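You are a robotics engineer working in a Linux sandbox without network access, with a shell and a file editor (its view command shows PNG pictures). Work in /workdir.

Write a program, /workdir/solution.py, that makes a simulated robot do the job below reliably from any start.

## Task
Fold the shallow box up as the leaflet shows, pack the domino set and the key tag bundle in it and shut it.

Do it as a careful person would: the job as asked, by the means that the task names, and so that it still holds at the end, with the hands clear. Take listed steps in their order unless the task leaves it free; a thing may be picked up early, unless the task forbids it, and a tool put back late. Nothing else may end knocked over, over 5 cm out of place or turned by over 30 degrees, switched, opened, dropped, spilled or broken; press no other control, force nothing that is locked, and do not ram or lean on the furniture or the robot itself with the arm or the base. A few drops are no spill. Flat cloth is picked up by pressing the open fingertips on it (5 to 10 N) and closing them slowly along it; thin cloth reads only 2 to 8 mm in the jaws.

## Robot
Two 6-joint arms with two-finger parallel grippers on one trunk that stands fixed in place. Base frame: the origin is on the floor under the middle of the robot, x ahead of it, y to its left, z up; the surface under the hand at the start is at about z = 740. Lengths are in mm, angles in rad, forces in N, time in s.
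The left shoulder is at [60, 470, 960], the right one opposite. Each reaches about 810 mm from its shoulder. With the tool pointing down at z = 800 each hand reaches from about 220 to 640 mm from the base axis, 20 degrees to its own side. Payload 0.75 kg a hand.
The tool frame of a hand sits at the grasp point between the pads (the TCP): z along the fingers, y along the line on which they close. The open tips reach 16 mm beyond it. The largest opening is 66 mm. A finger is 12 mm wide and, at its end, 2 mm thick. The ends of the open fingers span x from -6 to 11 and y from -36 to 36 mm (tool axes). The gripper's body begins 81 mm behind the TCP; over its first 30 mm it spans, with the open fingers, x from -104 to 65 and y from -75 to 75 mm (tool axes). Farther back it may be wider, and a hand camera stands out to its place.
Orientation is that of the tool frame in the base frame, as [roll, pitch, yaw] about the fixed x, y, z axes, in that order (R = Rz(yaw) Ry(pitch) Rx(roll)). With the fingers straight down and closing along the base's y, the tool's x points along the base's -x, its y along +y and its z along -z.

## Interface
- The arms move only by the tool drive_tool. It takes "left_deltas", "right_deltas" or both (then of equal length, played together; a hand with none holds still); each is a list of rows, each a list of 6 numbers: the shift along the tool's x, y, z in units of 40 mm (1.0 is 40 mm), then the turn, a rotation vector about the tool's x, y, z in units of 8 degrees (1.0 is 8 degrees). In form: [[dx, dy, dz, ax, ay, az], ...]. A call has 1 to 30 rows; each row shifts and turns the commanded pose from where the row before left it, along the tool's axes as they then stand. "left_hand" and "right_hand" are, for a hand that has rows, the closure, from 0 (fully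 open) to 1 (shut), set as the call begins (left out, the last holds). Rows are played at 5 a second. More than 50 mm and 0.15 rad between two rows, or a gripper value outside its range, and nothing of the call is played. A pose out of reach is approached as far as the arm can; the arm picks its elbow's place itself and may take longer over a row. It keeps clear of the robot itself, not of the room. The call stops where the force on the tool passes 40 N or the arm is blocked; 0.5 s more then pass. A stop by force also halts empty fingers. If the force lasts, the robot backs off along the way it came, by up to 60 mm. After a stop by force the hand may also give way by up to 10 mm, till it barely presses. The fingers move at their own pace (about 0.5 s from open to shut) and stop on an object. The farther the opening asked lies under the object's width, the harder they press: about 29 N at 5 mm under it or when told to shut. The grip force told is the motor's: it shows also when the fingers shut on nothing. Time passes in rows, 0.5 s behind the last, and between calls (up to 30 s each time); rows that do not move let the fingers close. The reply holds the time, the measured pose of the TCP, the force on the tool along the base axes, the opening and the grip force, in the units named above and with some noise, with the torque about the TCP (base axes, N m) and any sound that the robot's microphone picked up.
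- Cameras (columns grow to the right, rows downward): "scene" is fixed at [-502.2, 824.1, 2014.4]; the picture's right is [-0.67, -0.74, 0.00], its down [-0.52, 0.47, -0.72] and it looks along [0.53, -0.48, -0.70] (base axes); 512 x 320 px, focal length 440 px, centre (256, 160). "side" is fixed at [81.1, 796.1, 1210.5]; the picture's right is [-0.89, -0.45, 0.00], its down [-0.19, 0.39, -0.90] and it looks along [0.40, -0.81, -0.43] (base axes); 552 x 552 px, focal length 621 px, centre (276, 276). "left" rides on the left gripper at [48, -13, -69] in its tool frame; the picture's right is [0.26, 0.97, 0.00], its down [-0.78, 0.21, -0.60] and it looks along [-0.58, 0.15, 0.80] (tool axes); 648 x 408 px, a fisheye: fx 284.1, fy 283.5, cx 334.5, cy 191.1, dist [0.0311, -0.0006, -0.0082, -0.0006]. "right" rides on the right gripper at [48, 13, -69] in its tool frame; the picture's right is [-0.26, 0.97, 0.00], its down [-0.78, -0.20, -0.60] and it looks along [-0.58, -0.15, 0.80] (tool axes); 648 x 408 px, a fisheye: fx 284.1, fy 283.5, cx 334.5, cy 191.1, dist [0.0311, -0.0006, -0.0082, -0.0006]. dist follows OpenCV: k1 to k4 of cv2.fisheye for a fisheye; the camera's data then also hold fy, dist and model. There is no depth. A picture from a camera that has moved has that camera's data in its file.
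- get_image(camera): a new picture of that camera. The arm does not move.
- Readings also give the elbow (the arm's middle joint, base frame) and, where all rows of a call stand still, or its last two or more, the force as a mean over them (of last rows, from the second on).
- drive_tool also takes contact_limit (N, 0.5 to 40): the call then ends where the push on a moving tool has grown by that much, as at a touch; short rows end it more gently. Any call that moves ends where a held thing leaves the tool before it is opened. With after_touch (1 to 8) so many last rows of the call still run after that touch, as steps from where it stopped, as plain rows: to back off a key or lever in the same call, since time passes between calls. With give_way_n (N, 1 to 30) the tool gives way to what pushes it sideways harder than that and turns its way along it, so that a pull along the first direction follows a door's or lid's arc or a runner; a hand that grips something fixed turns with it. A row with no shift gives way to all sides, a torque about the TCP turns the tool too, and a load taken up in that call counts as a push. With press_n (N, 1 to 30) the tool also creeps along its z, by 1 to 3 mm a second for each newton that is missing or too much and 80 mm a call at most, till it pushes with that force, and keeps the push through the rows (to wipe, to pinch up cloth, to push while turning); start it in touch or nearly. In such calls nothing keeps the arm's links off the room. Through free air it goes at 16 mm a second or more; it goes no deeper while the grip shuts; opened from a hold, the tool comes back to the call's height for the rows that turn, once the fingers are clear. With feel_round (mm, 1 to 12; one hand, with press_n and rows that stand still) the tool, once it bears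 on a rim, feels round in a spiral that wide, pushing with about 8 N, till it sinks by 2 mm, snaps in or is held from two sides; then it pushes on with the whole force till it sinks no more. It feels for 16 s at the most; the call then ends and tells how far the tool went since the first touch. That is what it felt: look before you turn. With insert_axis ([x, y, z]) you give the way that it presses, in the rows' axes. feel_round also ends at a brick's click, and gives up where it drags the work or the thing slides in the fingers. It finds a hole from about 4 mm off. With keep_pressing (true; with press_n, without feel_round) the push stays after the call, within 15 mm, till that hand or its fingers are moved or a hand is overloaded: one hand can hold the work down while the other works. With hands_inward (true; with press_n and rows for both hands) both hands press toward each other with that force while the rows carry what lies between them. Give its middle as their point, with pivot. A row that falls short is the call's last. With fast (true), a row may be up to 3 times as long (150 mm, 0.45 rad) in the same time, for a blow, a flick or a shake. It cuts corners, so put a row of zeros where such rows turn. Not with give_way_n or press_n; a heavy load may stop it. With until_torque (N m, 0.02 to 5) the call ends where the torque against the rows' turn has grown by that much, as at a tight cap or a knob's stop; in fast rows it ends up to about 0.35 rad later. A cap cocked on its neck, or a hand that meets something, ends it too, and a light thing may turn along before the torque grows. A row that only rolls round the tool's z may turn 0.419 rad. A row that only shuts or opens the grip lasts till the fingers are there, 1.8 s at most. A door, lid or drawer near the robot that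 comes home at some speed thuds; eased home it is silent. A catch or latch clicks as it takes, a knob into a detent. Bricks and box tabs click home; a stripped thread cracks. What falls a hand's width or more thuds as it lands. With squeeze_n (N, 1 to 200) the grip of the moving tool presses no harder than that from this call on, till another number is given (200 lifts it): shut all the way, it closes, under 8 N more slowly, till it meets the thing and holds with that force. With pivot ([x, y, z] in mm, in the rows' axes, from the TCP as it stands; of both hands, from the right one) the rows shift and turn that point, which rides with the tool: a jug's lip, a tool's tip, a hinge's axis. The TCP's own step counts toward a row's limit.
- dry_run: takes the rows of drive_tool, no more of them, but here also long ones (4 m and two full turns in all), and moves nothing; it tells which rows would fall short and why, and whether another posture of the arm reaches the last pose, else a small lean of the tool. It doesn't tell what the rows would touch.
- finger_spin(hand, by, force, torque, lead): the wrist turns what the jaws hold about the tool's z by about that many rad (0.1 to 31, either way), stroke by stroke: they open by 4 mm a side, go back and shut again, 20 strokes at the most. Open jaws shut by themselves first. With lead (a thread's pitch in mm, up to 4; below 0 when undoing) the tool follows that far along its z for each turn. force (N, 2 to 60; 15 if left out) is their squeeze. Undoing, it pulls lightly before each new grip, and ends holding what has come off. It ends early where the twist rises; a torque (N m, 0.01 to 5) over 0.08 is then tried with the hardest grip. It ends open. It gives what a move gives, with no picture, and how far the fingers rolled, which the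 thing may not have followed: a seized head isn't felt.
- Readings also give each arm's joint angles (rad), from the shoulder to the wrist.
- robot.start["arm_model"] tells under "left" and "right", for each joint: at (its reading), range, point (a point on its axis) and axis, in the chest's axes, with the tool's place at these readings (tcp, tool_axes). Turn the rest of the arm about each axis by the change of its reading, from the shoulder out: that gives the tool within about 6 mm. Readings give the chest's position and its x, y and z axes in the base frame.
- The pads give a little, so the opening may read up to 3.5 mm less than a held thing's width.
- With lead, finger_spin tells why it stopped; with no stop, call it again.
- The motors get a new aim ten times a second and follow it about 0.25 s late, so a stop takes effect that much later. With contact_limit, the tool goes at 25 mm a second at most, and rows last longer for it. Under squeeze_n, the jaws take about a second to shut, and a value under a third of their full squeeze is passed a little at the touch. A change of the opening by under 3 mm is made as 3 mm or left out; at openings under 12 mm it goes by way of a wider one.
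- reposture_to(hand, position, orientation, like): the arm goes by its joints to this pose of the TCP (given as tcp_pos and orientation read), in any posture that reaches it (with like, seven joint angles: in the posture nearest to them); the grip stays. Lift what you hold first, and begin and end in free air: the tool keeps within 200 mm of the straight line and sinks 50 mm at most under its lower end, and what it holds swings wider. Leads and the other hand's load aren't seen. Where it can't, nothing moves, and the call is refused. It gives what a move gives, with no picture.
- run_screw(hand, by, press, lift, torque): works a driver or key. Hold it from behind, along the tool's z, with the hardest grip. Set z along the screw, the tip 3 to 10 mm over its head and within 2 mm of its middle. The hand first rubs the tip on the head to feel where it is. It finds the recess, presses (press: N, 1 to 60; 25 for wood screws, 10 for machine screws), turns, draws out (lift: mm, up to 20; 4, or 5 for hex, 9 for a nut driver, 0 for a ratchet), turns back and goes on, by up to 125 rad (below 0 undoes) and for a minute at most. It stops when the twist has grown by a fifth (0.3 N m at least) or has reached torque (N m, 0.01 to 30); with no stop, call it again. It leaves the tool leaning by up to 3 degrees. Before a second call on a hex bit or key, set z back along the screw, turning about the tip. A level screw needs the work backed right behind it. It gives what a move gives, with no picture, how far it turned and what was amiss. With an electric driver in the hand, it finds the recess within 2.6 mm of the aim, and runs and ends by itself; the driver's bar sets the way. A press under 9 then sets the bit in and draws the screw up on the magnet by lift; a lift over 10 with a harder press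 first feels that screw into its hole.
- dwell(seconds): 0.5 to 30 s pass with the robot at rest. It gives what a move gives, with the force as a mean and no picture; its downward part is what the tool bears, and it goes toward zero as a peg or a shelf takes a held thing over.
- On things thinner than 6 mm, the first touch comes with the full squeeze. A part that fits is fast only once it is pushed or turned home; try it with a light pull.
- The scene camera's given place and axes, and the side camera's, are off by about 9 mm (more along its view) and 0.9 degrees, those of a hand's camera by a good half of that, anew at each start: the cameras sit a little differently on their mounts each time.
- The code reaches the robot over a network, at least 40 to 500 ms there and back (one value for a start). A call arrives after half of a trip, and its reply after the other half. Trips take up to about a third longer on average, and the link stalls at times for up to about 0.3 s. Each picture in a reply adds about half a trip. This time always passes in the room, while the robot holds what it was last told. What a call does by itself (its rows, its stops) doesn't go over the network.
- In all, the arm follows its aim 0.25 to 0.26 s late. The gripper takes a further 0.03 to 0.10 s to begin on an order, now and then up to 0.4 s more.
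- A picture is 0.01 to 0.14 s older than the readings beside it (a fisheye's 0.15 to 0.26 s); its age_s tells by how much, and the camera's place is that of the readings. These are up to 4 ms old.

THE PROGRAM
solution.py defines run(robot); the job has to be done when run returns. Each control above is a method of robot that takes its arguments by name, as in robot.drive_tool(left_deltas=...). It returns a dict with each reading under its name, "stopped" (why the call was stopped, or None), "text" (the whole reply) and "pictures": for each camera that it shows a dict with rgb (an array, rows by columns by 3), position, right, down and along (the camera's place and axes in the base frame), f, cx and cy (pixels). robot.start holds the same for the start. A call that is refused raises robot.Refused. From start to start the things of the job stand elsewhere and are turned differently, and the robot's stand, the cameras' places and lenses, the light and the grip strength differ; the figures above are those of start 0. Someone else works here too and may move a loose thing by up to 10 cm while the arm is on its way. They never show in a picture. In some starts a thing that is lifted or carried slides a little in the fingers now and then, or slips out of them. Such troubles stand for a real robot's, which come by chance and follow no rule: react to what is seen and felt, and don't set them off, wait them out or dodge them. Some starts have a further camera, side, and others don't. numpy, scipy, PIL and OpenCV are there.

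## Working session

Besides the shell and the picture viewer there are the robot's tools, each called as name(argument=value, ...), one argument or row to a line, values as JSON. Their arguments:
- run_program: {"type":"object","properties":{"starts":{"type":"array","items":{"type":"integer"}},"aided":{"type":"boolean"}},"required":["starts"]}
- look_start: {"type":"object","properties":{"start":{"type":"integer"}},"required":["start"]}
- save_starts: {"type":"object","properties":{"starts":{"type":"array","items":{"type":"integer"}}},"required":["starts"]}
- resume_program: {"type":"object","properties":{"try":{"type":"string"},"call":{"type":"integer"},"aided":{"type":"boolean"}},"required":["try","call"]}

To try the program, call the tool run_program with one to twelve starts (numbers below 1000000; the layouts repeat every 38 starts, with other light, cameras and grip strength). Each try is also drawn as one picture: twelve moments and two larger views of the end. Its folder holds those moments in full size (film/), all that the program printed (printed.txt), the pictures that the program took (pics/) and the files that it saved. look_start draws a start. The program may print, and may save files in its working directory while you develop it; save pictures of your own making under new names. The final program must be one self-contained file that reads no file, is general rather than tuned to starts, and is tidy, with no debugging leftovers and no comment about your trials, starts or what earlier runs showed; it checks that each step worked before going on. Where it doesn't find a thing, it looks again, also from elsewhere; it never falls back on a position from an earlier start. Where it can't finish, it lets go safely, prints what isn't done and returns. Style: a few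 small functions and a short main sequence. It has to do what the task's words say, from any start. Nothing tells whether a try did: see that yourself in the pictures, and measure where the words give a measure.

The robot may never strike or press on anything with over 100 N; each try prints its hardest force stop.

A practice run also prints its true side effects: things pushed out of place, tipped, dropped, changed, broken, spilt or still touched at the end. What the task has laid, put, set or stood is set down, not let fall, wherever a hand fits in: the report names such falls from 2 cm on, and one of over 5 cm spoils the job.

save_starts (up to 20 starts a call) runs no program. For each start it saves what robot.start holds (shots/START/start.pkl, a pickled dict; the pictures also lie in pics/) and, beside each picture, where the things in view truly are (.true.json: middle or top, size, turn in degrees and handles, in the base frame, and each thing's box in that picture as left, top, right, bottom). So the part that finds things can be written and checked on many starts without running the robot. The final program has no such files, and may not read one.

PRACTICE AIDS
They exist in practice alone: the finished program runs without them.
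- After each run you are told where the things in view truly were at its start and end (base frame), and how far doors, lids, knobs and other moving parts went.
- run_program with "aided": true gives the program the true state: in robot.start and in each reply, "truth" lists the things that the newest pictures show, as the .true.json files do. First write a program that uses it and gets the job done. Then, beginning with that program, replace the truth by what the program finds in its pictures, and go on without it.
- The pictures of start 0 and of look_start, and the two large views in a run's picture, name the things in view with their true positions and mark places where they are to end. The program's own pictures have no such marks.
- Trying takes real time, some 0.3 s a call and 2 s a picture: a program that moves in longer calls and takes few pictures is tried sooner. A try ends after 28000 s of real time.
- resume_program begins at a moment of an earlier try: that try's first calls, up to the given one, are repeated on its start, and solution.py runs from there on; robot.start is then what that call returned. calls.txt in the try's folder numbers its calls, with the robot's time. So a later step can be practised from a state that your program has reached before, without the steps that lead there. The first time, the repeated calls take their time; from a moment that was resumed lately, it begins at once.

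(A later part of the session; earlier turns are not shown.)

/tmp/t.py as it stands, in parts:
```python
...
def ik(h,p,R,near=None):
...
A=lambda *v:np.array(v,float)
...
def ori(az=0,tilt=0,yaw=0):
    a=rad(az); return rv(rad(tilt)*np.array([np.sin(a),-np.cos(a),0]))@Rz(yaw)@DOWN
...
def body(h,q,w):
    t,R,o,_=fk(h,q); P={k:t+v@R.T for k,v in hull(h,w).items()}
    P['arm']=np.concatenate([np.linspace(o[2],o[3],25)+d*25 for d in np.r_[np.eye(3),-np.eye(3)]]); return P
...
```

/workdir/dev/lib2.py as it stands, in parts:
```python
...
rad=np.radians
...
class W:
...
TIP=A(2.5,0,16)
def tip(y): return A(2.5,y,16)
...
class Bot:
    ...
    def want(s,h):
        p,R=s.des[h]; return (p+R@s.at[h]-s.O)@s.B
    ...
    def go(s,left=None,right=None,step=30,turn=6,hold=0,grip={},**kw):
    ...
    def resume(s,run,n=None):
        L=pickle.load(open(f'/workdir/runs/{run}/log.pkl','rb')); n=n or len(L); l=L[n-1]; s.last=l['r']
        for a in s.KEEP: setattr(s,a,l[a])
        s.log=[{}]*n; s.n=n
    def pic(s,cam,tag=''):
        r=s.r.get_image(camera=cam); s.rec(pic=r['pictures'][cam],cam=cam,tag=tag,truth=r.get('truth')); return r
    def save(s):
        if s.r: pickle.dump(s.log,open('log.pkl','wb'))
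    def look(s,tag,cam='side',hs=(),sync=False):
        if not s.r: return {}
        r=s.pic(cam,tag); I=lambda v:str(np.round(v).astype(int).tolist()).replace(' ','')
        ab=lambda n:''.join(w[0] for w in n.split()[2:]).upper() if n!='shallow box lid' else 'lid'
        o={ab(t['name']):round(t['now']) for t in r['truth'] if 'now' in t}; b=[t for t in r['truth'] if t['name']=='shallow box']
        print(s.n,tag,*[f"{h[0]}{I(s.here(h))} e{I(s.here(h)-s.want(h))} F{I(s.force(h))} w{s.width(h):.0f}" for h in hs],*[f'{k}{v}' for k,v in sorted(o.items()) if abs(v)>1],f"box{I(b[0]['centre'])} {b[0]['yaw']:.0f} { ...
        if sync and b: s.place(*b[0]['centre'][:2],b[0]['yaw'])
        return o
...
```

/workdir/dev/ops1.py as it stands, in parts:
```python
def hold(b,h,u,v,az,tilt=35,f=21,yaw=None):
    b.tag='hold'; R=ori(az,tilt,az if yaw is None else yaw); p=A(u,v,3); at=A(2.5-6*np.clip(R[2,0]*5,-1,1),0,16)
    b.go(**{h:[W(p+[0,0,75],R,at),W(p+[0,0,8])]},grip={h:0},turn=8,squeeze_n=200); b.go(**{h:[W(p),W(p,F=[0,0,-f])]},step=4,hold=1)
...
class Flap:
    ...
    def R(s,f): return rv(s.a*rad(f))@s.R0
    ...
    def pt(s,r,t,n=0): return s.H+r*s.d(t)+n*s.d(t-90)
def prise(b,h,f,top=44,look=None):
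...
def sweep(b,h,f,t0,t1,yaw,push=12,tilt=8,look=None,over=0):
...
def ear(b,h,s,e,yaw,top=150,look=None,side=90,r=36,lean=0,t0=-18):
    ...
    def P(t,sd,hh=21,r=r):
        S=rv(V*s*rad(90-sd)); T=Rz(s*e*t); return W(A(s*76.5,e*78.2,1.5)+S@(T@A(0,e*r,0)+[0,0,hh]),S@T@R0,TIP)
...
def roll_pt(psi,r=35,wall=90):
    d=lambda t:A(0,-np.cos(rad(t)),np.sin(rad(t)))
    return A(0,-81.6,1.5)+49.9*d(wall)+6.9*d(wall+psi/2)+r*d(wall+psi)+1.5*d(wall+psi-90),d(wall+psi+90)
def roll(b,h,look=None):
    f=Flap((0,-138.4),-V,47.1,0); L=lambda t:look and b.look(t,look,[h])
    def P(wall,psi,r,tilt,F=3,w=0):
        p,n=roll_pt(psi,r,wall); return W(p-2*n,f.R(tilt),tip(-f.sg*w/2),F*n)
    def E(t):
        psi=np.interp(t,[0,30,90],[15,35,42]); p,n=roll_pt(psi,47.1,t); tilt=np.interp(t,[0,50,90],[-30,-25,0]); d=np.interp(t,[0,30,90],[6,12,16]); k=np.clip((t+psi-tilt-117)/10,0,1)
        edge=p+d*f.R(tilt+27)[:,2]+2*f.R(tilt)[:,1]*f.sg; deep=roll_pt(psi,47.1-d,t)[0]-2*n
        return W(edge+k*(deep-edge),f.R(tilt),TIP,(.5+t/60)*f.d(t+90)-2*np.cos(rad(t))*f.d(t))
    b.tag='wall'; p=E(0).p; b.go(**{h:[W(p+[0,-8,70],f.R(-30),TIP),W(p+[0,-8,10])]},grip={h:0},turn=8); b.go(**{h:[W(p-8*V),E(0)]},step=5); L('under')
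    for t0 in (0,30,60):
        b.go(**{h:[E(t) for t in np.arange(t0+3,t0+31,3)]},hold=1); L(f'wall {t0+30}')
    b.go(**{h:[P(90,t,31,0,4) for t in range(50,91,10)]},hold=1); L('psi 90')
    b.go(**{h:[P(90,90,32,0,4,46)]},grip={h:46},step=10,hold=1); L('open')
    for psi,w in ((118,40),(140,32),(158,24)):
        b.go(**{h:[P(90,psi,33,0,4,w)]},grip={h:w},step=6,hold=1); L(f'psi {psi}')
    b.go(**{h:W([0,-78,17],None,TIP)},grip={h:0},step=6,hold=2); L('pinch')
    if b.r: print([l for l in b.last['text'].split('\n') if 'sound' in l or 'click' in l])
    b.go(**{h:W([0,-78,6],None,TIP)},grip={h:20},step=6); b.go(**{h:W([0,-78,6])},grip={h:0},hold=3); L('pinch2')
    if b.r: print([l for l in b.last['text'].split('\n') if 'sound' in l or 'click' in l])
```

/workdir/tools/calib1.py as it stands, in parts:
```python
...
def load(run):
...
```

View /workdir/v/a.png

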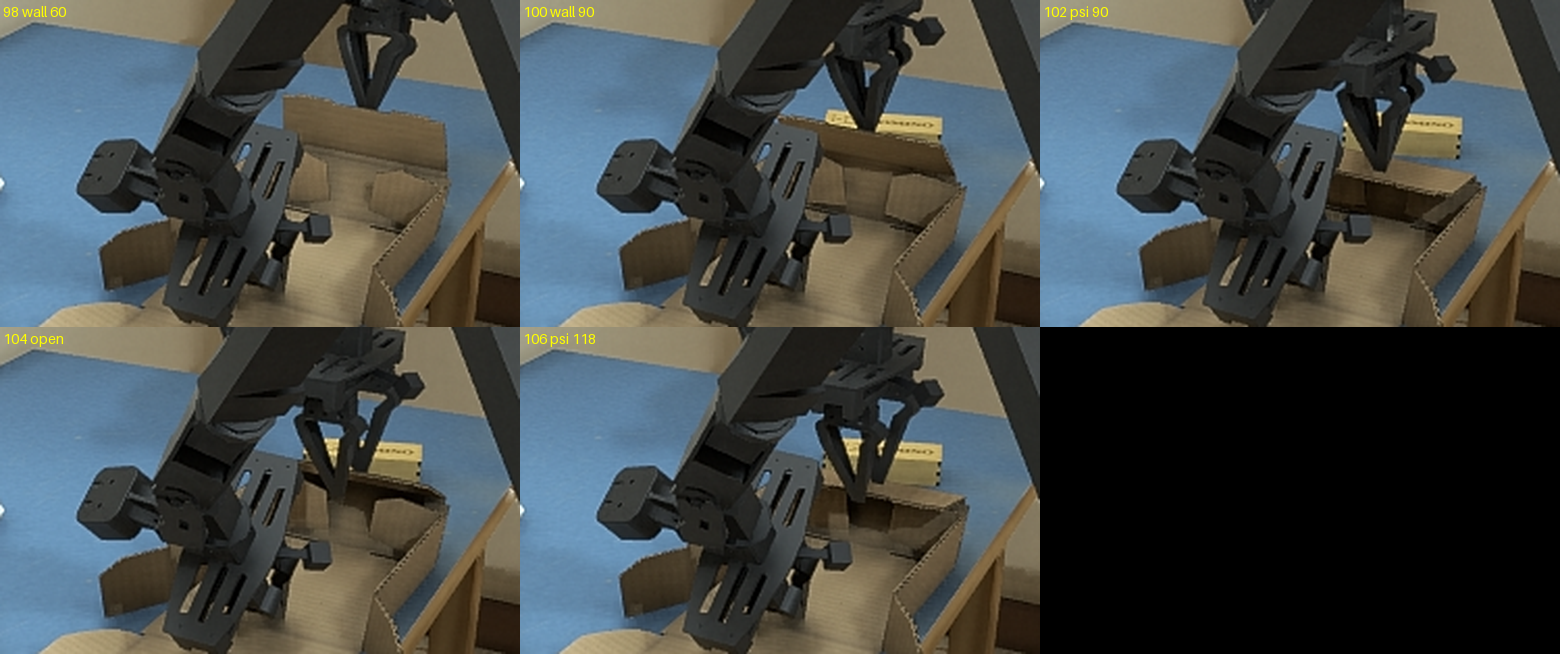

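```bash
cd /workdir
python - <<'E'
import pickle,glob
for run in ['030','031','032','033','034','036','037','038']:
    d=glob.glob(f'runs/{run}*')[0]
    try: L=pickle.load(open(d+'/log.pkl','rb'))
    except Exception as e: print(run,e); continue
    out=[]
    for l in L:
        if l.get('truth'):
            o={t['name'][12:]:t.get('now') for t in l['truth']}
            a=[o.get(k) for k in('front wall','wall top','inner wall')]
            if any(x and abs(x)>3 for x in a): 
                s=f"{l['n']}:{l['tag']}{[None if x is None else round(x) for x in a]}".replace(' ','')
                if not out or out[-1].split('[')[1]!=s.split('[')[1]: out.append(s)
    print(run,*out)
E
```

```text
030 72:lifted[0,6,-1]
031
032 83:lift12[6,6,6] 85:lift18[10,8,8] 87:lift24[14,11,10]
033 82:turned19[0,7,15]
034
036 73:rest[0,0,15] 94:under[0,0,13] 96:wall45[33,14,41] 98:wall90[88,8,32] 100:psi90[97,16,53] 102:open[89,18,61] 104:psi118[96,15,66]
037 83:140[0,0,15]
038 69:swept[0,0,15] 92:under[0,-1,13] 94:wall45[32,14,44] 96:wall90[86,9,36] 98:psi90[93,13,64] 100:open[83,12,79] 102:psi118[84,9,86]
```

```bash
cd /workdir && python - <<'E'
s=open('dev/ops1.py').read()
s=s.replace("    def E(t):\n","    def E(t,w=0):\n").replace("return W(edge+k*(deep-edge),f.R(tilt),TIP,","return W(edge+k*(deep-edge),f.R(tilt),tip(-f.sg*w/2),")
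old=s[s.index("    for t0 in (0,30,60):"):s.index("    for psi,w in ((118,40)")]
new="""    b.go(**{h:[E(t) for t in np.arange(3,61,3)]}); L('wall 60')
    b.go(**{h:[E(t,46) for t in np.arange(63,91,3)]},grip={h:46}); L('wall 90')
    b.go(**{h:[P(90,t,31,0,4,46) for t in range(50,91,10)]},hold=1); L('psi 90')
"""
s=s.replace(old,new).replace("((118,40),(140,32),(158,24))","((105,44),(120,39),(135,33),(150,26),(162,20))")
open('dev/ops1.py','w').write(s)
E
cat > dev/e25.py <<'E'
def run(robot):
    b=Bot(robot); b.resume('039_start0',91)
    try:
        roll(b,'right','side')
        b.go(right=[W([0,-78,6]),W([0,-78,6]),W([0,-78,100])],grip={'right':30}); b.look('rest',sync=True)
    finally: b.save()
if __name__=='__main__': run(None)
E
cat dev/kin.py dev/lib2.py dev/ops1.py dev/e25.py > solution.py && python solution.py
```

```text
(no output)
```

resume_program(
  try="039_start0",
  call=91,
  aided=true,
)

```text
start 0: the program ran to its end; ended at 211 s after 26 calls; force stops 0; side effects: flat box is still touched; picture: runs/040_start0/film.png
truly, at the start (base frame, mm): shallow box middle [425.0, 19.0, 741.0], turned -1.0 degrees; domino set middle [440.0, -317.0, 753.0], turned -164.0 degrees; shallow box inside top [425.0, 21.0, 743.0], turned -1.0 degrees; key tag bundle middle [505.0, 373.0, 752.0], turned 163.0 degrees; shallow box left front ear middle [321.0, -86.0, 741.0], turned to -0.0 degrees (shut 90.0, open 0.0); shallow box front wall middle [423.0, -87.0, 741.0], turned to -0.0 degrees (shut 90.0, open 0.0); shallow box wall top middle [422.0, -116.0, 741.0], turned to -0.0 degrees (shut 90.0, open 0.0); shallow box inner wall middle [421.0, -144.0, 741.0], turned to 0.0 degrees (shut 90.0, open 0.0); shallow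 box left side middle [323.0, 22.0, 741.0], turned to -0.0 degrees (shut 90.0, open 0.0); shallow box right front ear middle [524.0, -90.0, 741.0], turned to -0.0 degrees (shut 90.0, open 0.0); shallow box left back ear middle [326.0, 128.0, 741.0], turned to 0.0 degrees (shut 90.0, open 0.0); shallow box right side middle [527.0, 17.0, 741.0], turned to -0.0 degrees (shut 90.0, open 0.0); shallow box back wall middle [427.0, 126.0, 741.0], turned to -0.0 degrees (shut 90.0, open 0.0); shallow box left lid wing middle [339.0, 233.0, 741.0], turned to 0.0 degrees (shut 90.0, open 0.0); shallow box lid middle [430.0, 228.0, 741.0], turned to 0.0 degrees (shut 90.0, open 0.0); shallow box right back ear middle [529.0, 123.0, 741.0], turned to 0.0 degrees (shut 90.0, open 0.0)
truly, at the end (base frame, mm): shallow box middle [399.0, -72.0, 741.0], turned -2.0 degrees; domino set middle [440.0, -317.0, 753.0], turned -164.0 degrees; shallow box inside top [399.0, -71.0, 743.0], turned -2.0 degrees; key tag bundle middle [505.0, 373.0, 752.0], turned 163.0 degrees; shallow box back wall middle [403.0, 34.0, 742.0], turned to 0.0 degrees (shut 90.0, open 0.0); shallow box inner wall middle [396.0, -164.0, 799.0], turned to 71.6 degrees (shut 90.0, open 0.0); shallow box wall top middle [395.0, -185.0, 784.0], turned to 28.1 degrees (shut 90.0, open 0.0); shallow box front wall middle [396.0, -169.0, 761.0], turned to 51.6 degrees (shut 90.0, open 0.0); shallow box right back ear middle [499.0, 24.0, 766.0], turned to -40.2 degrees (shut 90.0, open 0.0); shallow box left back ear middle [307.0, 31.0, 766.0], turned to -41.2 degrees (shut 90.0, open 0.0); shallow box left front ear middle [348.0, -151.0, 768.0], turned to 85.5 degrees (shut 90.0, open 0.0); shallow box right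 front ear middle [445.0, -155.0, 768.0], turned to 85.5 degrees (shut 90.0, open 0.0); shallow box right side middle [477.0, -75.0, 767.0], turned to 87.7 degrees (shut 90.0, open 0.0); shallow box left side middle [322.0, -69.0, 767.0], turned to 87.7 degrees (shut 90.0, open 0.0); shallow box lid middle [407.0, 136.0, 742.0], turned to -0.1 degrees (shut 90.0, open 0.0); shallow box right lid wing middle [498.0, 136.0, 747.0], turned to 17.9 degrees (shut 90.0, open 0.0)
truly, parts that move: shallow box left front ear turns from 90 (shut) to 0 (open) degrees: -0 at the start, -78.9 to 146.5 on the way, 85.5 at the end; shallow box front wall turns from 90 (shut) to 0 (open) degrees: -0 at the start, -0 to 90.7 on the way, 51.6 at the end; shallow box wall top turns from 90 (shut) to 0 (open) degrees: -0 at the start, -0 to 57.8 on the way, 28.1 at the end; shallow box inner wall turns from 90 (shut) to 0 (open) degrees: 0 at the start, 0 to 124.3 on the way, 71.6 at the end; shallow box left side turns from 90 (shut) to 0 (open) degrees: -0 at the start, -0 to 161.3 on the way, 87.7 at the end; shallow box right front ear turns from 90 (shut) to 0 (open) degrees: -0 at the start, -78 to 147.2 on the way, 85.5 at the end; shallow box left back ear turns from 90 (shut) to 0 (open) degrees: 0 at the start, -78.9 to 0 on the way, -41.2 at the end; shallow box right side turns from 90 (shut) to 0 (open) degrees: -0 at the start, -0 to 160.9 on the way, 87.7 at the end
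94 under r[-2,-184,6] e[-2,2,0] F[-4,-5,2] w0 IW15 LBE-41 LFE77 LS87 RBE-40 RFE78 RLW18 RS88 box[399,-73,741] -2 0
96 wall 60 r[0,-105,85] e[0,1,1] F[-2,-4,2] w0 FW55 IW38 LBE-41 LFE82 LS82 RBE-40 RFE82 RLW18 RS82 WT13 box[399,-73,741] -2 0
98 wall 90 r[-1,-60,85] e[-1,1,2] F[-2,-4,1] w46 FW91 IW31 LBE-41 LFE91 LS82 RBE-40 RFE91 RLW18 RS82 WT10 box[399,-72,741] -2 0
100 psi 90 r[-1,-46,60] e[-1,0,0] F[-3,-1,4] w46 FW91 IW72 LBE-41 LFE92 LS82 RBE-40 RFE92 RLW18 RS82 WT17 box[399,-72,741] -2 0
102 psi 105 r[0,-46,50] e[0,-3,-1] F[-2,0,4] w43 FW90 IW89 LBE-41 LFE91 LS82 RBE-40 RFE91 RLW18 RS82 WT17 box[399,-72,741] -2 0
104 psi 120 r[3,-49,42] e[3,-4,0] F[-3,-1,6] w39 FW90 IW105 LBE-41 LFE90 LS82 RBE-40 RFE90 RLW18 RS82 WT17 box[399,-72,741] -2 0
106 psi 135 r[2,-50,38] e[2,-1,4] F[-2,1,10] w34 FW90 IW109 LBE-41 LFE90 LS83 RBE-40 RFE90 RLW18 RS83 WT18 box[399,-72,741] -2 0
108 psi 150 r[3,-56,34] e[3,-1,8] F[-4,0,16] w28 FW90 IW115 LBE-41 LFE90 LS84 RBE-40 RFE90 RLW18 RS84 WT22 box[399,-72,741] -2 0
110 psi 162 r[4,-61,32] e[4,0,9] F[-5,1,15] w22 FW90 IW118 LBE-41 LFE90 LS86 RBE-40 RFE90 RLW18 RS86 WT31 box[399,-72,741] -2 0
112 pinch r[3,-75,29] e[3,3,12] F[-3,-3,8] w13 FW90 IW124 LBE-41 LFE90 LS87 RBE-40 RFE90 RLW18 RS87 WT43 box[399,-72,741] -2 0
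[]
115 pinch2 r[-2,-78,6] e[-2,0,0] F[0,0,3] w8 FW91 IW122 LBE-41 LFE90 LS88 RBE-40 RFE90 RLW18 RS88 WT58 box[399,-72,741] -2 0
[]
117 rest FW52 IW72 LBE-41 LFE86 LS88 RBE-40 RFE86 RLW18 RS88 WT28 box[399,-72,741] -2 0
```

```bash
cd /workdir
grep -n "rest" runs/035_start0/printed.txt | cut -c1-110
```

```text
4:17 rest RS18 box[398,-72,742] -3 0
7:23 rest LS18 box[401,-74,742] -4 0
10:34 rest IW15 LS18 RS18 box[400,-75,742] -4 0
13:47 rest IW15 LS18 RLW18 RS18 box[401,-76,742] -2 0
16:53 rest IW15 LLW20 LS18 RLW18 box[401,-76,742] -2 0
19:64 rest IW15 LF17 LLW20 LS18 RLW18 RS18 box[401,-75,742] -2 0
```

```bash
cd /workdir && cat > dev/e26.py <<'E'
def run(robot):
    b=Bot(robot); b.resume('035_start0',23)
    try:
        prise(b,'right',Flap((0,-131.5),-V,54,0),top=52); b.look('rest',sync=True)
        for f in (Flap((72,222),U,41.3,-90),Flap((-72,222),-U,41.3,-90),Flap((0,284.6),V,40.4,0)): prise(b,'left',f,top=52)
        b.look('rest',sync=True)
        hold(b,'left',0,64,-90,40,yaw=0)
        for s in (1,-1):
            sweep(b,'right',Flap((76.5*s,-58),s*U,49.8,90),18,163,0,tilt=0 if s>0 else 8)
        b.look('rest',sync=True)
        ear(b,'right',1,-1,90); ear(b,'right',-1,-1,-90); b.look('rest',sync=True)
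        roll(b,'right','side')
        b.go(right=[W([0,-78,6]),W([0,-78,6]),W([0,-78,100])],grip={'right':30}); b.look('rest',sync=True)
    finally: b.save()
if __name__=='__main__': run(None)
E
sed -i "s/psi=np.interp(t,\[0,30,90\],\[15,35,42\])/psi=np.interp(t,[0,30,90],[13,35,42])/" dev/ops1.py
cat dev/kin.py dev/lib2.py dev/ops1.py dev/e26.py > solution.py && python solution.py
```

```text
! sweep {'r joint': (0.14, array([0.6, 1.1, 0.8, 0, 1.3, 0.7]))}
! sweep {'r plate': (2.0, 'fish')}
! sweep {'r plate': (0.6, 'fish')}
```

resume_program(
  try="035_start0",
  call=23,
  aided=true,
)

```text
start 0: the program ran to its end; ended at 211 s after 86 calls; force stops 0; side effects: flat box is still touched; picture: runs/041_start0/film.png
truly, at the start (base frame, mm): shallow box middle [425.0, 19.0, 741.0], turned -1.0 degrees; domino set middle [440.0, -317.0, 753.0], turned -164.0 degrees; shallow box inside top [425.0, 21.0, 743.0], turned -1.0 degrees; key tag bundle middle [505.0, 373.0, 752.0], turned 163.0 degrees; shallow box left front ear middle [321.0, -86.0, 741.0], turned to -0.0 degrees (shut 90.0, open 0.0); shallow box front wall middle [423.0, -87.0, 741.0], turned to -0.0 degrees (shut 90.0, open 0.0); shallow box wall top middle [422.0, -116.0, 741.0], turned to -0.0 degrees (shut 90.0, open 0.0); shallow box inner wall middle [421.0, -144.0, 741.0], turned to 0.0 degrees (shut 90.0, open 0.0); shallow box left side middle [323.0, 22.0, 741.0], turned to -0.0 degrees (shut 90.0, open 0.0); shallow box right front ear middle [524.0, -90.0, 741.0], turned to -0.0 degrees (shut 90.0, open 0.0); shallow box left back ear middle [326.0, 128.0, 741.0], turned to 0.0 degrees (shut 90.0, open 0.0); shallow box right side middle [527.0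, 17.0, 741.0], turned to -0.0 degrees (shut 90.0, open 0.0); shallow box back wall middle [427.0, 126.0, 741.0], turned to -0.0 degrees (shut 90.0, open 0.0); shallow box left lid wing middle [339.0, 233.0, 741.0], turned to 0.0 degrees (shut 90.0, open 0.0); shallow box lid middle [430.0, 228.0, 741.0], turned to 0.0 degrees (shut 90.0, open 0.0); shallow box right back ear middle [529.0, 123.0, 741.0], turned to 0.0 degrees (shut 90.0, open 0.0)
truly, at the end (base frame, mm): shallow box middle [401.0, -64.0, 741.0], turned -1.0 degrees; domino set middle [440.0, -317.0, 753.0], turned -164.0 degrees; shallow box inside top [401.0, -62.0, 743.0], turned -1.0 degrees; key tag bundle middle [505.0, 373.0, 752.0], turned 163.0 degrees; shallow box back wall middle [403.0, 43.0, 742.0], turned to 0.1 degrees (shut 90.0, open 0.0); shallow box inner wall middle [400.0, -156.0, 799.0], turned to 70.9 degrees (shut 90.0, open 0.0); shallow box wall top middle [399.0, -177.0, 784.0], turned to 28.6 degrees (shut 90.0, open 0.0); shallow box front wall middle [400.0, -161.0, 761.0], turned to 51.6 degrees (shut 90.0, open 0.0); shallow box left front ear middle [352.0, -144.0, 768.0], turned to 85.5 degrees (shut 90.0, open 0.0); shallow box right back ear middle [498.0, 34.0, 766.0], turned to -39.8 degrees (shut 90.0, open 0.0); shallow box right front ear middle [448.0, -145.0, 768.0], turned to 85.5 degrees (shut 90.0, open 0.0); shallow box left back ear middle [307.0, 37.0, 766.0], turned to -40.6 degrees (shut 90.0, open 0.0); shallow box right side middle [479.0, -65.0, 767.0], turned to 87.7 degrees (shut 90.0, open 0.0); shallow box left side middle [324.0, -63.0, 767.0], turned to 87.7 degrees (shut 90.0, open 0.0); shallow box lid middle [405.0, 144.0, 742.0],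 turned to -0.1 degrees (shut 90.0, open 0.0); shallow box left lid wing middle [315.0, 149.0, 750.0], turned to 25.2 degrees (shut 90.0, open 0.0)
truly, parts that move: shallow box left front ear turns from 90 (shut) to 0 (open) degrees: -0 at the start, -78.8 to 144.6 on the way, 85.5 at the end; shallow box front wall turns from 90 (shut) to 0 (open) degrees: -0 at the start, -0.1 to 90.7 on the way, 51.6 at the end; shallow box wall top turns from 90 (shut) to 0 (open) degrees: -0 at the start, -0 to 58.1 on the way, 28.6 at the end; shallow box inner wall turns from 90 (shut) to 0 (open) degrees: 0 at the start, -0.1 to 123.4 on the way, 70.9 at the end; shallow box left side turns from 90 (shut) to 0 (open) degrees: -0 at the start, -0 to 161.1 on the way, 87.7 at the end; shallow box right front ear turns from 90 (shut) to 0 (open) degrees: -0 at the start, -78.4 to 146 on the way, 85.5 at the end; shallow box left back ear turns from 90 (shut) to 0 (open) degrees: 0 at the start, -78.8 to 0.3 on the way, -40.6 at the end; shallow box right side turns from 90 (shut) to 0 (open) degrees: -0 at the start, -0 to 161 on the way, 87.7 at the end
[-28, -30, -29, -29, -6, 21] -2.5 2.7 2.3 w-L 7.7 20.2 [-1.4 3.3 0.3] [-3 -3 24]
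   w-L -5.6 10.3
34 rest IW18 LS18 RS18 WT4 box[396,-67,742] -2 0
[-20, -21, -20, -19, -21, -20, 10] -2.8 2.8 1.9 w-L -0.8 6.3 [0.6 2.7 -1.5] [2 -1 8]
   w-L -11.3 0.1
[35] -5.5 5.0 4.4 w-L 9.0 20.5 [1.7 1.8 -1.6] [-6 4 22]
   w-L -2.5 8.1
[-29, -26, -27, -26, -27, 31] -3.3 2.8 2.4 w-L 9.6 19.3 [-1.2 -2.2 -1.2] [-5 4 21]
   w-L -1.6 8.5
61 rest IW17 LF22 LLW25 LS18 RLW13 RS17 WT4 box[402,-66,742] -1 0
72 rest IW17 LBE-41 LFE-41 LLW25 LS89 RBE-40 RLW13 RS88 WT4 box[402,-65,741] -1 0
83 rest IW17 LBE-41 LFE77 LLW25 LS87 RBE-40 RFE77 RS87 WT4 box[401,-64,741] -1 0
86 under r[-1,-182,4] e[-1,4,-1] F[-2,-3,2] w0 IW17 LBE-41 LFE77 LLW25 LS87 RBE-40 RFE77 RS87 WT4 box[401,-64,741] -1 0
88 wall 60 r[0,-107,83] e[0,-1,-1] F[-2,-4,1] w0 FW53 IW38 LBE-41 LFE82 LLW25 LS82 RBE-40 RFE82 RS82 WT16 box[401,-64,741] -1 0
90 wall 90 r[-2,-59,84] e[-2,2,0] F[-2,-4,0] w46 FW91 IW31 LBE-41 LFE92 LLW25 LS81 RBE-40 RFE91 RS82 WT13 box[401,-64,741] -1 0
92 psi 90 r[-2,-45,57] e[-2,0,-3] F[-4,-1,5] w46 FW91 IW69 LBE-41 LFE93 LLW25 LS81 RBE-40 RFE92 RS82 WT23 box[401,-64,741] -1 0
94 psi 105 r[-1,-46,49] e[-1,-2,-2] F[-3,-1,3] w43 FW91 IW85 LBE-41 LFE93 LLW25 LS81 RBE-40 RFE92 RS82 WT23 box[401,-64,741] -1 0
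96 psi 120 r[1,-47,43] e[1,-2,1] F[-1,-2,8] w39 FW91 IW97 LBE-41 LFE92 LLW25 LS82 RBE-40 RFE92 RS82 WT21 box[401,-64,741] -1 0
98 psi 135 r[1,-50,38] e[1,0,5] F[-3,1,12] w34 FW91 IW104 LBE-41 LFE92 LLW25 LS83 RBE-40 RFE92 RS83 WT22 box[401,-64,741] -1 0
100 psi 150 r[2,-56,34] e[2,-1,8] F[-6,-1,19] w28 FW90 IW113 LBE-41 LFE90 LLW25 LS84 RBE-40 RFE90 RS84 WT25 box[401,-64,741] -1 0
102 psi 162 r[3,-62,30] e[3,-1,8] F[-8,-1,18] w22 FW90 IW116 LBE-41 LFE90 LLW25 LS86 RBE-40 RFE90 RS86 WT35 box[401,-64,741] -1 0
104 pinch r[3,-78,27] e[3,0,10] F[-2,-4,5] w10 FW90 IW123 LBE-41 LFE90 LLW25 LS87 RBE-40 RFE90 RS87 WT51 box[401,-64,741] -1 0
[]
107 pinch2 r[-1,-79,6] e[-1,-1,0] F[-2,-1,5] w8 FW90 IW121 LBE-41 LFE90 LLW25 LS88 RBE-40 RFE90 RS88 WT58 box[401,-64,741] -1 0
[]
109 rest FW52 IW71 LBE-41 LFE86 LLW25 LS88 RBE-40 RFE86 RS88 WT29 box[401,-64,741] -1 0
```

```bash
cd /workdir
cut -c1-90 runs/035_start0/printed.txt | head -20
python - <<'E'
s=open('dev/ops1.py').read()
old=s[s.index("    b.go(**{h:[E(t,46) for"):s.index("    b.go(**{h:W([0,-78,17]")]
new="""    b.go(**{h:[E(t,36) for t in np.arange(63,91,3)]},grip={h:36}); L('wall 90')
    for v,z,w,F in ((-67,68,36,(4,-5)),(-66,58,34,(4,-14)),(-65,50,28,(2,-16)),(-65,42,22,(0,-16)),(-65,30,19,(0,-12))):
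        b.go(**{h:W([0,v,z],f.R(0),tip(-f.sg*w/2),(0,*F))},grip={h:w},step=4,hold=1); L(f'z {z}')
"""
s=s.replace(old,new).replace("[13,35,42]","[15,35,42]")
open('dev/ops1.py','w').write(s)
E
cat dev/kin.py dev/lib2.py dev/ops1.py dev/e25.py > solution.py && python solution.py
```

```text
7 dragged box[400,-73,742] -2 0
[-34, -30, -29, -27, 40] -3.0 2.8 2.2 w-L -1.5 7.4 [2.5 -1.7 -0.2] [4 2 7]
   w-L -3.0 8.4
17 rest RS18 box[398,-72,742] -3 0
[38] -4.8 5.2 4.1 w-L 1.9 14.4 [2 -1.1 0.2] [-3 -4 23]
   w-L -3.0 8.4
23 rest LS18 box[401,-74,742] -4 0
[-24, -28, -30, -30, -20, 19] -2.7 2.8 2.2 w-L 6.2 20.4 [-2.2 2.2 -0.4] [-4 -4 22]
   w-L 2.5 7.6
34 rest IW15 LS18 RS18 box[400,-75,742] -4 0
[-25, -20, -19, -22, -21, -22, -17, 37] -2.3 2.6 1.5 w-L -0.1 8.7 [0.3 2.3 -0.9] [7 -3 10]
   w-L -2.2 7.1
47 rest IW15 LS18 RLW18 RS18 box[401,-76,742] -2 0
[35] -5.5 5.0 3.9 w-L 2.2 17.7 [2 2.3 -0.9] [-5 5 25]
   w-L -2.1 8.5
53 rest IW15 LLW20 LS18 RLW18 box[401,-76,742] -2 0
[-28, -25, -25, -27, -26, 32] -3.3 2.7 2.0 w-L 2.2 17.5 [-1.6 1.8 -1.6] [-2 2 22]
   w-L -1.3 8.2
64 rest IW15 LF17 LLW20 LS18 RLW18 RS18 box[401,-75,742] -2 0
```

resume_program(
  try="039_start0",
  call=91,
  aided=true,
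)

```text
start 0: the program ran to its end; ended at 202 s after 14 calls; force stops 0; side effects: flat box is still touched; flat box front is still touched; flat box inner is still touched; picture: runs/042_start0/film.png
truly, at the start (base frame, mm): shallow box middle [425.0, 19.0, 741.0], turned -1.0 degrees; domino set middle [440.0, -317.0, 753.0], turned -164.0 degrees; shallow box inside top [425.0, 21.0, 743.0], turned -1.0 degrees; key tag bundle middle [505.0, 373.0, 752.0], turned 163.0 degrees; shallow box left front ear middle [321.0, -86.0, 741.0], turned to -0.0 degrees (shut 90.0, open 0.0); shallow box front wall middle [423.0, -87.0, 741.0], turned to -0.0 degrees (shut 90.0, open 0.0); shallow box wall top middle [422.0, -116.0, 741.0], turned to -0.0 degrees (shut 90.0, open 0.0); shallow box inner wall middle [421.0, -144.0, 741.0], turned to 0.0 degrees (shut 90.0, open 0.0); shallow box left side middle [323.0, 22.0, 741.0], turned to -0.0 degrees (shut 90.0, open 0.0); shallow box right front ear middle [524.0, -90.0, 741.0], turned to -0.0 degrees (shut 90.0, open 0.0); shallow box left back ear middle [326.0, 128.0, 741.0], turned to 0.0 degrees (shut 90.0, open 0.0); shallow box right side middle [527.0, 17.0, 741.0], turned to -0.0 degrees (shut 90.0, open 0.0); shallow box back wall middle [427.0, 126.0, 741.0], turned to -0.0 degrees (shut 90.0, open 0.0); shallow box left lid wing middle [339.0, 233.0, 741.0], turned to 0.0 degrees (shut 90.0, open 0.0); shallow box lid middle [430.0, 228.0, 741.0], turned to 0.0 degrees (shut 90.0, open 0.0); shallow box right back ear middle [529.0, 123.0, 741.0], turned to 0.0 degrees (shut 90.0, open 0.0)
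truly, at the end (base frame, mm): shallow box middle [399.0, -73.0, 741.0], turned -2.0 degrees; domino set middle [440.0, -317.0, 753.0], turned -164.0 degrees; shallow box inside top [399.0, -71.0, 743.0], turned -2.0 degrees; key tag bundle middle [505.0, 373.0, 752.0], turned 163.0 degrees; shallow box wall top middle [396.0, -153.0, 795.0], turned to 20.1 degrees (shut 90.0, open 0.0); shallow box inner wall middle [397.0, -136.0, 779.0], turned to 120.6 degrees (shut 90.0, open 0.0); shallow box front wall middle [396.0, -154.0, 767.0], turned to 89.8 degrees (shut 90.0, open 0.0); shallow box back wall middle [404.0, 34.0, 742.0], turned to 0.0 degrees (shut 90.0, open 0.0); shallow box left front ear middle [347.0, -149.0, 769.0], turned to 89.6 degrees (shut 90.0, open 0.0); shallow box right front ear middle [446.0, -153.0, 769.0], turned to 89.6 degrees (shut 90.0, open 0.0); shallow box right back ear middle [500.0, 23.0, 765.0], turned to -40.2 degrees (shut 90.0, open 0.0); shallow box left back ear middle [306.0, 30.0, 765.0], turned to -41.3 degrees (shut 90.0, open 0.0); shallow box left side middle [321.0, -70.0, 767.0], turned to 85.2 degrees (shut 90.0, open 0.0); shallow box right side middle [478.0, -76.0, 767.0], turned to 85.2 degrees (shut 90.0, open 0.0); shallow box lid middle [408.0, 135.0, 742.0], turned to -0.0 degrees (shut 90.0, open 0.0); shallow box right lid wing middle [498.0, 135.0, 747.0], turned to 17.9 degrees (shut 90.0, open 0.0)
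truly, parts that move: shallow box left front ear turns from 90 (shut) to 0 (open) degrees: -0 at the start, -0 to 91.5 on the way, 89.6 at the end; shallow box front wall turns from 90 (shut) to 0 (open) degrees: -0 at the start, -0 to 90.6 on the way, 89.8 at the end; shallow box wall top turns from 90 (shut) to 0 (open) degrees: -0 at the start, -0 to 20.1 on the way, 20.1 at the end; shallow box inner wall turns from 90 (shut) to 0 (open) degrees: 0 at the start, 0 to 120.6 on the way, 120.6 at the end; shallow box left side turns from 90 (shut) to 0 (open) degrees: -0 at the start, -0 to 87.4 on the way, 85.2 at the end; shallow box right front ear turns from 90 (shut) to 0 (open) degrees: -0 at the start, -0 to 91.4 on the way, 89.6 at the end; shallow box left back ear turns from 90 (shut) to 0 (open) degrees: 0 at the start, -41.3 to 0 on the way, -41.3 at the end; shallow box right side turns from 90 (shut) to 0 (open) degrees: -0 at the start, -0 to 88 on the way, 85.2 at the end
94 under r[-1,-184,6] e[-1,2,0] F[-4,-5,2] w0 IW15 LBE-41 LFE77 LS87 RBE-40 RFE78 RLW18 RS88 box[399,-73,741] -2 0
96 wall 60 r[0,-105,85] e[0,1,1] F[-2,-4,1] w0 FW56 IW37 LBE-41 LFE83 LS82 RBE-40 RFE83 RLW18 RS82 WT12 box[399,-73,741] -2 0
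98 wall 90 r[-2,-60,84] e[-2,1,1] F[-2,-4,1] w36 FW91 IW32 LBE-41 LFE91 LS82 RBE-40 RFE91 RLW18 RS82 WT10 box[399,-72,741] -2 0
100 z 68 r[-6,-57,71] e[-6,10,3] F[1,1,6] w36 FW91 IW49 LBE-41 LFE92 LS82 RBE-40 RFE91 RLW18 RS82 WT15 box[399,-72,741] -2 0
102 z 58 r[-8,-61,52] e[-8,5,-6] F[4,1,5] w33 FW86 IW97 LBE-41 LFE89 LS82 RBE-40 RFE89 RLW18 RS82 WT15 box[399,-72,741] -2 0
104 z 50 r[-9,-61,43] e[-9,4,-7] F[-3,-1,9] w28 FW90 IW115 LBE-41 LFE90 LS84 RBE-40 RFE90 RLW18 RS84 WT15 box[399,-72,741] -2 0
STOP 104 wall stopped in row 4 (right hand): the held thing left the tool; the commanded pose is now the
```

```bash
cd /workdir
cat > dev/e27.py <<'E'
def run(robot):
    b=Bot(robot); b.resume('040_start0',115)
    if not robot:
        import itertools
        for u,az,t,yaw in itertools.product((62,-62),(-130,-90,-50),(25,40),(0,90,-90)):
            R=b.B@ori(az,t,yaw); p=b.O+b.B@A(u,-76,58)-R@TIP; q=ik('left',p,R)
            if q is None: continue
            P=body('left',q,0); Q=body('right',b.q['right'],10)
            d=min((cKDTree(X).query(Y)[0].min(),k,k2) for k,X in P.items() for k2,Y in Q.items())
            if d[0]>18: print(u,az,t,yaw,round(d[0]),d[1:],q.round(1))
if __name__=='__main__': run(None)
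E
cat dev/kin.py dev/lib2.py dev/ops1.py dev/e27.py > /tmp/t.py && python /tmp/t.py
```

```text
(no output)
```

```bash
cd /workdir && cat > dev/e27.py <<'E'
def run(robot):
    b=Bot(robot); b.resume('040_start0',115)
    if not robot:
        import itertools; out=[]
        for (ur,tr,yr),az,t,yaw in itertools.product(((0,0,0),(-45,0,0),(45,0,0),(-45,-25,0),(45,25,0),(45,25,180),(-45,-25,180)),(-130,-90,-50),(25,40,55),(0,90,-90,180)):
          for u in (62,-62):
            R=b.B@ori(az,t,yaw); p=b.O+b.B@A(u,-76,58)-R@TIP; q=ik('left',p,R)
            R=b.B@ori(180,tr,yr); qr=ik('right',b.O+b.B@A(ur,-78,15)-R@TIP,R)
            if q is None or qr is None: continue
            P=body('left',q,0); Q=body('right',qr,10)
            d=min((cKDTree(X).query(Y)[0].min(),k,k2) for k,X in P.items() for k2,Y in Q.items())
            out.append((round(d[0]),(ur,tr,yr),u,az,t,yaw,d[1:]))
        for k in sorted({o[1] for o in out}):
            for t in (25,40,55): print(max([o for o in out if o[1]==k and o[4]==t],default=None))
if __name__=='__main__': run(None)
E
cat dev/kin.py dev/lib2.py dev/ops1.py dev/e27.py > /tmp/t.py && python /tmp/t.py
```

```text
(1, (-45, -25, 0), -62, -90, 25, 180, ('fin', 'fin'))
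(8, (-45, -25, 0), 62, -50, 40, 90, ('fish', 'd405'))
(53, (-45, -25, 0), 62, -90, 55, 90, ('rail', 'rail'))
(1, (-45, -25, 180), -62, -90, 25, 180, ('fin', 'fin'))
(17, (-45, -25, 180), 62, -50, 40, 0, ('fish', 'fish'))
(62, (-45, -25, 180), 62, -90, 55, 0, ('fish', 'fish'))
(1, (-45, 0, 0), -62, -90, 25, 90, ('fin', 'fin'))
(1, (-45, 0, 0), 62, -50, 40, 90, ('rail', 'fin'))
(20, (-45, 0, 0), 62, -90, 55, 0, ('fin', 'd405'))
(1, (0, 0, 0), -62, -50, 25, 180, ('fin', 'fish'))
(4, (0, 0, 0), -62, -50, 40, 180, ('fin', 'fish'))
(10, (0, 0, 0), 62, -90, 55, 180, ('d405', 'rail'))
(35, (45, 0, 0), -62, -50, 25, 90, ('rail', 'motor'))
(47, (45, 0, 0), -62, -50, 40, 90, ('fin', 'fish'))
(52, (45, 0, 0), -62, -50, 55, 90, ('fin', 'fish'))
(61, (45, 25, 0), -62, -50, 25, 90, ('rail', 'fish'))
(82, (45, 25, 0), -62, -50, 40, 90, ('rail', 'fish'))
(94, (45, 25, 0), -62, -50, 55, 90, ('fin', 'fish'))
(28, (45, 25, 180), -62, -90, 25, 180, ('fish', 'd405'))
(48, (45, 25, 180), -62, -50, 40, 180, ('fish', 'd405'))
(70, (45, 25, 180), -62, -50, 55, 180, ('fish', 'd405'))
```

```bash
cd /workdir && python - <<'E'
s=open('dev/ops1.py').read()
s=s[:s.index("def roll(b,h")]+'''
def raise_front(b,h,t0,psi0,w,look=None):
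    f=Flap((0,-138.4),-V,47.1,0)
    def E(t,w=0):
        psi=min(psi0+.67*(t-t0),psi0+27); p,n=roll_pt(psi,47.1,t); tilt=np.interp(t+psi,[15,88,132],[-30,-25,0]); d=np.interp(t-t0,[0,30,90],[6,12,16]) if t0==0 else 15; k=np.clip((t+psi-tilt-117)/10,0,1)
        edge=p+d*f.R(tilt+27)[:,2]+2*f.R(tilt)[:,1]*f.sg; deep=roll_pt(psi,47.1-d,t)[0]-2*n
        return W(edge+k*(deep-edge),f.R(tilt),tip(-f.sg*w/2),(.5+t/60)*f.d(t+90)-2*np.cos(rad(t))*f.d(t))
    b.tag='wall'; p=E(0).p; b.go(**{h:[W(p+[0,-8,70],f.R(-30),TIP),W(p+[0,-8,10])]},grip={h:0},turn=8); b.go(**{h:[W(p-8*V),E(0)]},step=5)
    b.go(**{h:[E(t) for t in np.arange(3,61,3)]})
    b.go(**{h:[E(t,w) for t in np.arange(63,91,3)]},grip={h:w})
def front_pt(a,psi,r,wall=90):
    d=lambda t:A(0,-np.cos(rad(t)),np.sin(rad(t)))
    return A(0,-81.6,1.5)+49.9*d(wall)+6.9*d(wall+a)+r*d(wall+psi)+1.5*d(wall+psi-90)
def roll(b,h,look=None):
    f=Flap((0,-138.4),-V,47.1,0); L=lambda t:look and b.look(t,look,[h]); w=20; inner,outer=tip(-f.sg*w/2),tip(f.sg*w/2); n=lambda psi:f.d(psi+180)
    raise_front(b,h,0,15,w); L('wall 90')
    b.go(**{h:[W(front_pt(16,t,32),f.R(-25*(t-45)/20),inner,4*n(t)) for t in (50,55,60,65)]},hold=1); L('both')
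    for a,psi,tilt,F in ((20,65,-33,(5,-11)),(45,90,-22,(4,-14)),(70,115,-10,(2,-15)),(92,135,0,(1,-15))):
        b.go(**{h:W(front_pt(a,psi,11),f.R(tilt),outer,(0,*F))},step=3,turn=4,hold=1); L(f'a {a}')
    b.go(**{h:[W(front_pt(60,95,11),F=(0,1,-5)),W(front_pt(50,70,11,80),f.R(-10),F=(0,1,-2)),W(front_pt(48,65,11,50),f.R(-25)),W([0,-150,90])]},step=8); L('rest')
'''
open('dev/ops1.py','w').write(s)
E
cat > dev/e25.py <<'E'
def run(robot):
    b=Bot(robot); b.resume('039_start0',91)
    try:
        roll(b,'right','side')
    finally: b.save()
if __name__=='__main__': run(None)
E
cat dev/kin.py dev/lib2.py dev/ops1.py dev/e25.py > solution.py && python solution.py
```

```text
(no output)
```

resume_program(
  try="039_start0",
  call=91,
  aided=true,
)

```text
start 0: the program ran to its end; ended at 206 s after 17 calls; force stops 0; side effects: flat box is still touched; picture: runs/043_start0/film.png
truly, at the start (base frame, mm): shallow box middle [425.0, 19.0, 741.0], turned -1.0 degrees; domino set middle [440.0, -317.0, 753.0], turned -164.0 degrees; shallow box inside top [425.0, 21.0, 743.0], turned -1.0 degrees; key tag bundle middle [505.0, 373.0, 752.0], turned 163.0 degrees; shallow box left front ear middle [321.0, -86.0, 741.0], turned to -0.0 degrees (shut 90.0, open 0.0); shallow box front wall middle [423.0, -87.0, 741.0], turned to -0.0 degrees (shut 90.0, open 0.0); shallow box wall top middle [422.0, -116.0, 741.0], turned to -0.0 degrees (shut 90.0, open 0.0); shallow box inner wall middle [421.0, -144.0, 741.0], turned to 0.0 degrees (shut 90.0, open 0.0); shallow box left side middle [323.0, 22.0, 741.0], turned to -0.0 degrees (shut 90.0, open 0.0); shallow box right front ear middle [524.0, -90.0, 741.0], turned to -0.0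 degrees (shut 90.0, open 0.0); shallow box left back ear middle [326.0, 128.0, 741.0], turned to 0.0 degrees (shut 90.0, open 0.0); shallow box right side middle [527.0, 17.0, 741.0], turned to -0.0 degrees (shut 90.0, open 0.0); shallow box back wall middle [427.0, 126.0, 741.0], turned to -0.0 degrees (shut 90.0, open 0.0); shallow box left lid wing middle [339.0, 233.0, 741.0], turned to 0.0 degrees (shut 90.0, open 0.0); shallow box lid middle [430.0, 228.0, 741.0], turned to 0.0 degrees (shut 90.0, open 0.0); shallow box right back ear middle [529.0, 123.0, 741.0], turned to 0.0 degrees (shut 90.0, open 0.0)
truly, at the end (base frame, mm): shallow box middle [399.0, -72.0, 741.0], turned -2.0 degrees; domino set middle [440.0, -317.0, 753.0], turned -164.0 degrees; shallow box inside top [399.0, -71.0, 743.0], turned -2.0 degrees; key tag bundle middle [505.0, 373.0, 752.0], turned 163.0 degrees; shallow box back wall middle [403.0, 34.0, 742.0], turned to 0.0 degrees (shut 90.0, open 0.0); shallow box inner wall middle [395.0, -179.0, 810.0], turned to 34.4 degrees (shut 90.0, open 0.0); shallow box wall top middle [395.0, -186.0, 784.0], turned to 24.4 degrees (shut 90.0, open 0.0); shallow box right back ear middle [500.0, 23.0, 765.0], turned to -40.3 degrees (shut 90.0, open 0.0); shallow box left back ear middle [306.0, 31.0, 764.0], turned to -41.2 degrees (shut 90.0, open 0.0); shallow box front wall middle [395.0, -170.0, 761.0], turned to 51.1 degrees (shut 90.0, open 0.0); shallow box right side middle [478.0, -75.0, 767.0], turned to 84.2 degrees (shut 90.0, open 0.0); shallow box left side middle [320.0, -69.0, 767.0], turned to 84.2 degrees (shut 90.0, open 0.0); shallow box right front ear middle [446.0, -156.0, 769.0], turned to 82.6 degrees (shut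 90.0, open 0.0); shallow box left front ear middle [346.0, -152.0, 769.0], turned to 82.6 degrees (shut 90.0, open 0.0); shallow box lid middle [407.0, 136.0, 742.0], turned to -0.0 degrees (shut 90.0, open 0.0); shallow box right lid wing middle [498.0, 135.0, 747.0], turned to 17.9 degrees (shut 90.0, open 0.0)
truly, parts that move: shallow box left front ear turns from 90 (shut) to 0 (open) degrees: -0 at the start, -0 to 96.7 on the way, 82.6 at the end; shallow box front wall turns from 90 (shut) to 0 (open) degrees: -0 at the start, -0 to 91.2 on the way, 51.1 at the end; shallow box wall top turns from 90 (shut) to 0 (open) degrees: -0 at the start, -0 to 48.8 on the way, 24.4 at the end; shallow box inner wall turns from 90 (shut) to 0 (open) degrees: 0 at the start, 0 to 71.2 on the way, 34.4 at the end; shallow box left side turns from 90 (shut) to 0 (open) degrees: -0 at the start, -0 to 87.4 on the way, 84.2 at the end; shallow box right front ear turns from 90 (shut) to 0 (open) degrees: -0 at the start, -0 to 96.7 on the way, 82.6 at the end; shallow box left back ear turns from 90 (shut) to 0 (open) degrees: 0 at the start, -41.3 to 0 on the way, -41.2 at the end; shallow box right side turns from 90 (shut) to 0 (open) degrees: -0 at the start, -0 to 88 on the way, 84.2 at the end
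96 wall 90 r[-1,-60,85] e[-1,1,1] F[-2,-4,1] w20 FW91 IW32 LBE-41 LFE91 LS82 RBE-40 RFE91 RLW18 RS82 WT10 box[399,-72,741] -2 0
98 both r[-1,-50,75] e[-1,1,2] F[1,-1,2] w20 FW91 IW45 LBE-41 LFE92 LS82 RBE-40 RFE92 RLW18 RS82 WT16 box[399,-72,741] -2 0
100 a 20 r[-1,-67,64] e[-1,3,0] F[6,-1,9] w20 FW91 IW44 LBE-41 LFE95 LS82 RBE-40 RFE96 RLW18 RS82 WT23 box[399,-72,741] -2 0
102 a 45 r[-1,-63,57] e[-1,3,-1] F[1,-2,12] w19 FW91 IW44 LBE-41 LFE97 LS83 RBE-40 RFE97 RLW18 RS83 WT49 box[399,-72,741] -2 0
104 a 70 r[-1,-62,55] e[-1,2,5] F[-3,-5,20] w20 FW91 IW52 LBE-41 LFE96 LS83 RBE-40 RFE96 RLW18 RS83 WT48 box[399,-72,741] -2 0
106 a 92 r[-1,-63,53] e[-1,3,8] F[-5,-6,25] w21 FW91 IW71 LBE-41 LFE94 LS84 RBE-40 RFE94 RLW18 RS84 WT46 box[399,-72,741] -2 0
108 rest r[0,-150,91] e[0,0,1] F[2,1,-1] w20 FW51 IW34 LBE-41 LFE83 LS84 RBE-40 RFE83 RLW18 RS84 WT24 box[399,-72,741] -2 0
```

```bash
cd /workdir
cat > dev/e28.py <<'E'
def run(robot):
    b=Bot(robot); b.resume('039_start0',70); h='right'; f=Flap((76.5,-58),U,49.8,90)
    def ang(tag):
        r=b.pic('side'); print(tag,round(b.r.dwell(seconds=.5)['t']),[(t['name'][12:],t['now']) for t in r['truth'] if t['name'][12:] in('right side','right back ear')]); b.n+=1
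    def off(): b.go(**{h:[W(f.pt(f.L-6,t,1.5),F=(t-90)/20*f.d(t+90)) for t in np.linspace(150,95,5)]+[W(f.pt(f.L-6,76,3))]})
    p,F=b.want(h),b.F[h]@b.B
    def on(): b.go(**{h:[W(f.pt(f.L-6,t,1.5),F=(t-80)/15*f.d(t+90)) for t in np.linspace(95,135,5)]+[W(p,F=F)]},step=8,hold=8)
    try:
        b.r.dwell(seconds=25); ang('held'); off(); ang('rest'); b.r.dwell(seconds=30); ang('30 s later')
        for i in range(3): on(); ang('held'); off(); ang('rest')
        on(); b.r.dwell(seconds=30); b.r.dwell(seconds=30); ang('held'); off(); ang('rest'); b.r.dwell(seconds=30); ang('30 s later')
    finally: b.save()
E
cat dev/kin.py dev/lib2.py dev/ops1.py dev/e28.py > solution.py
```

```text
(no output)
```

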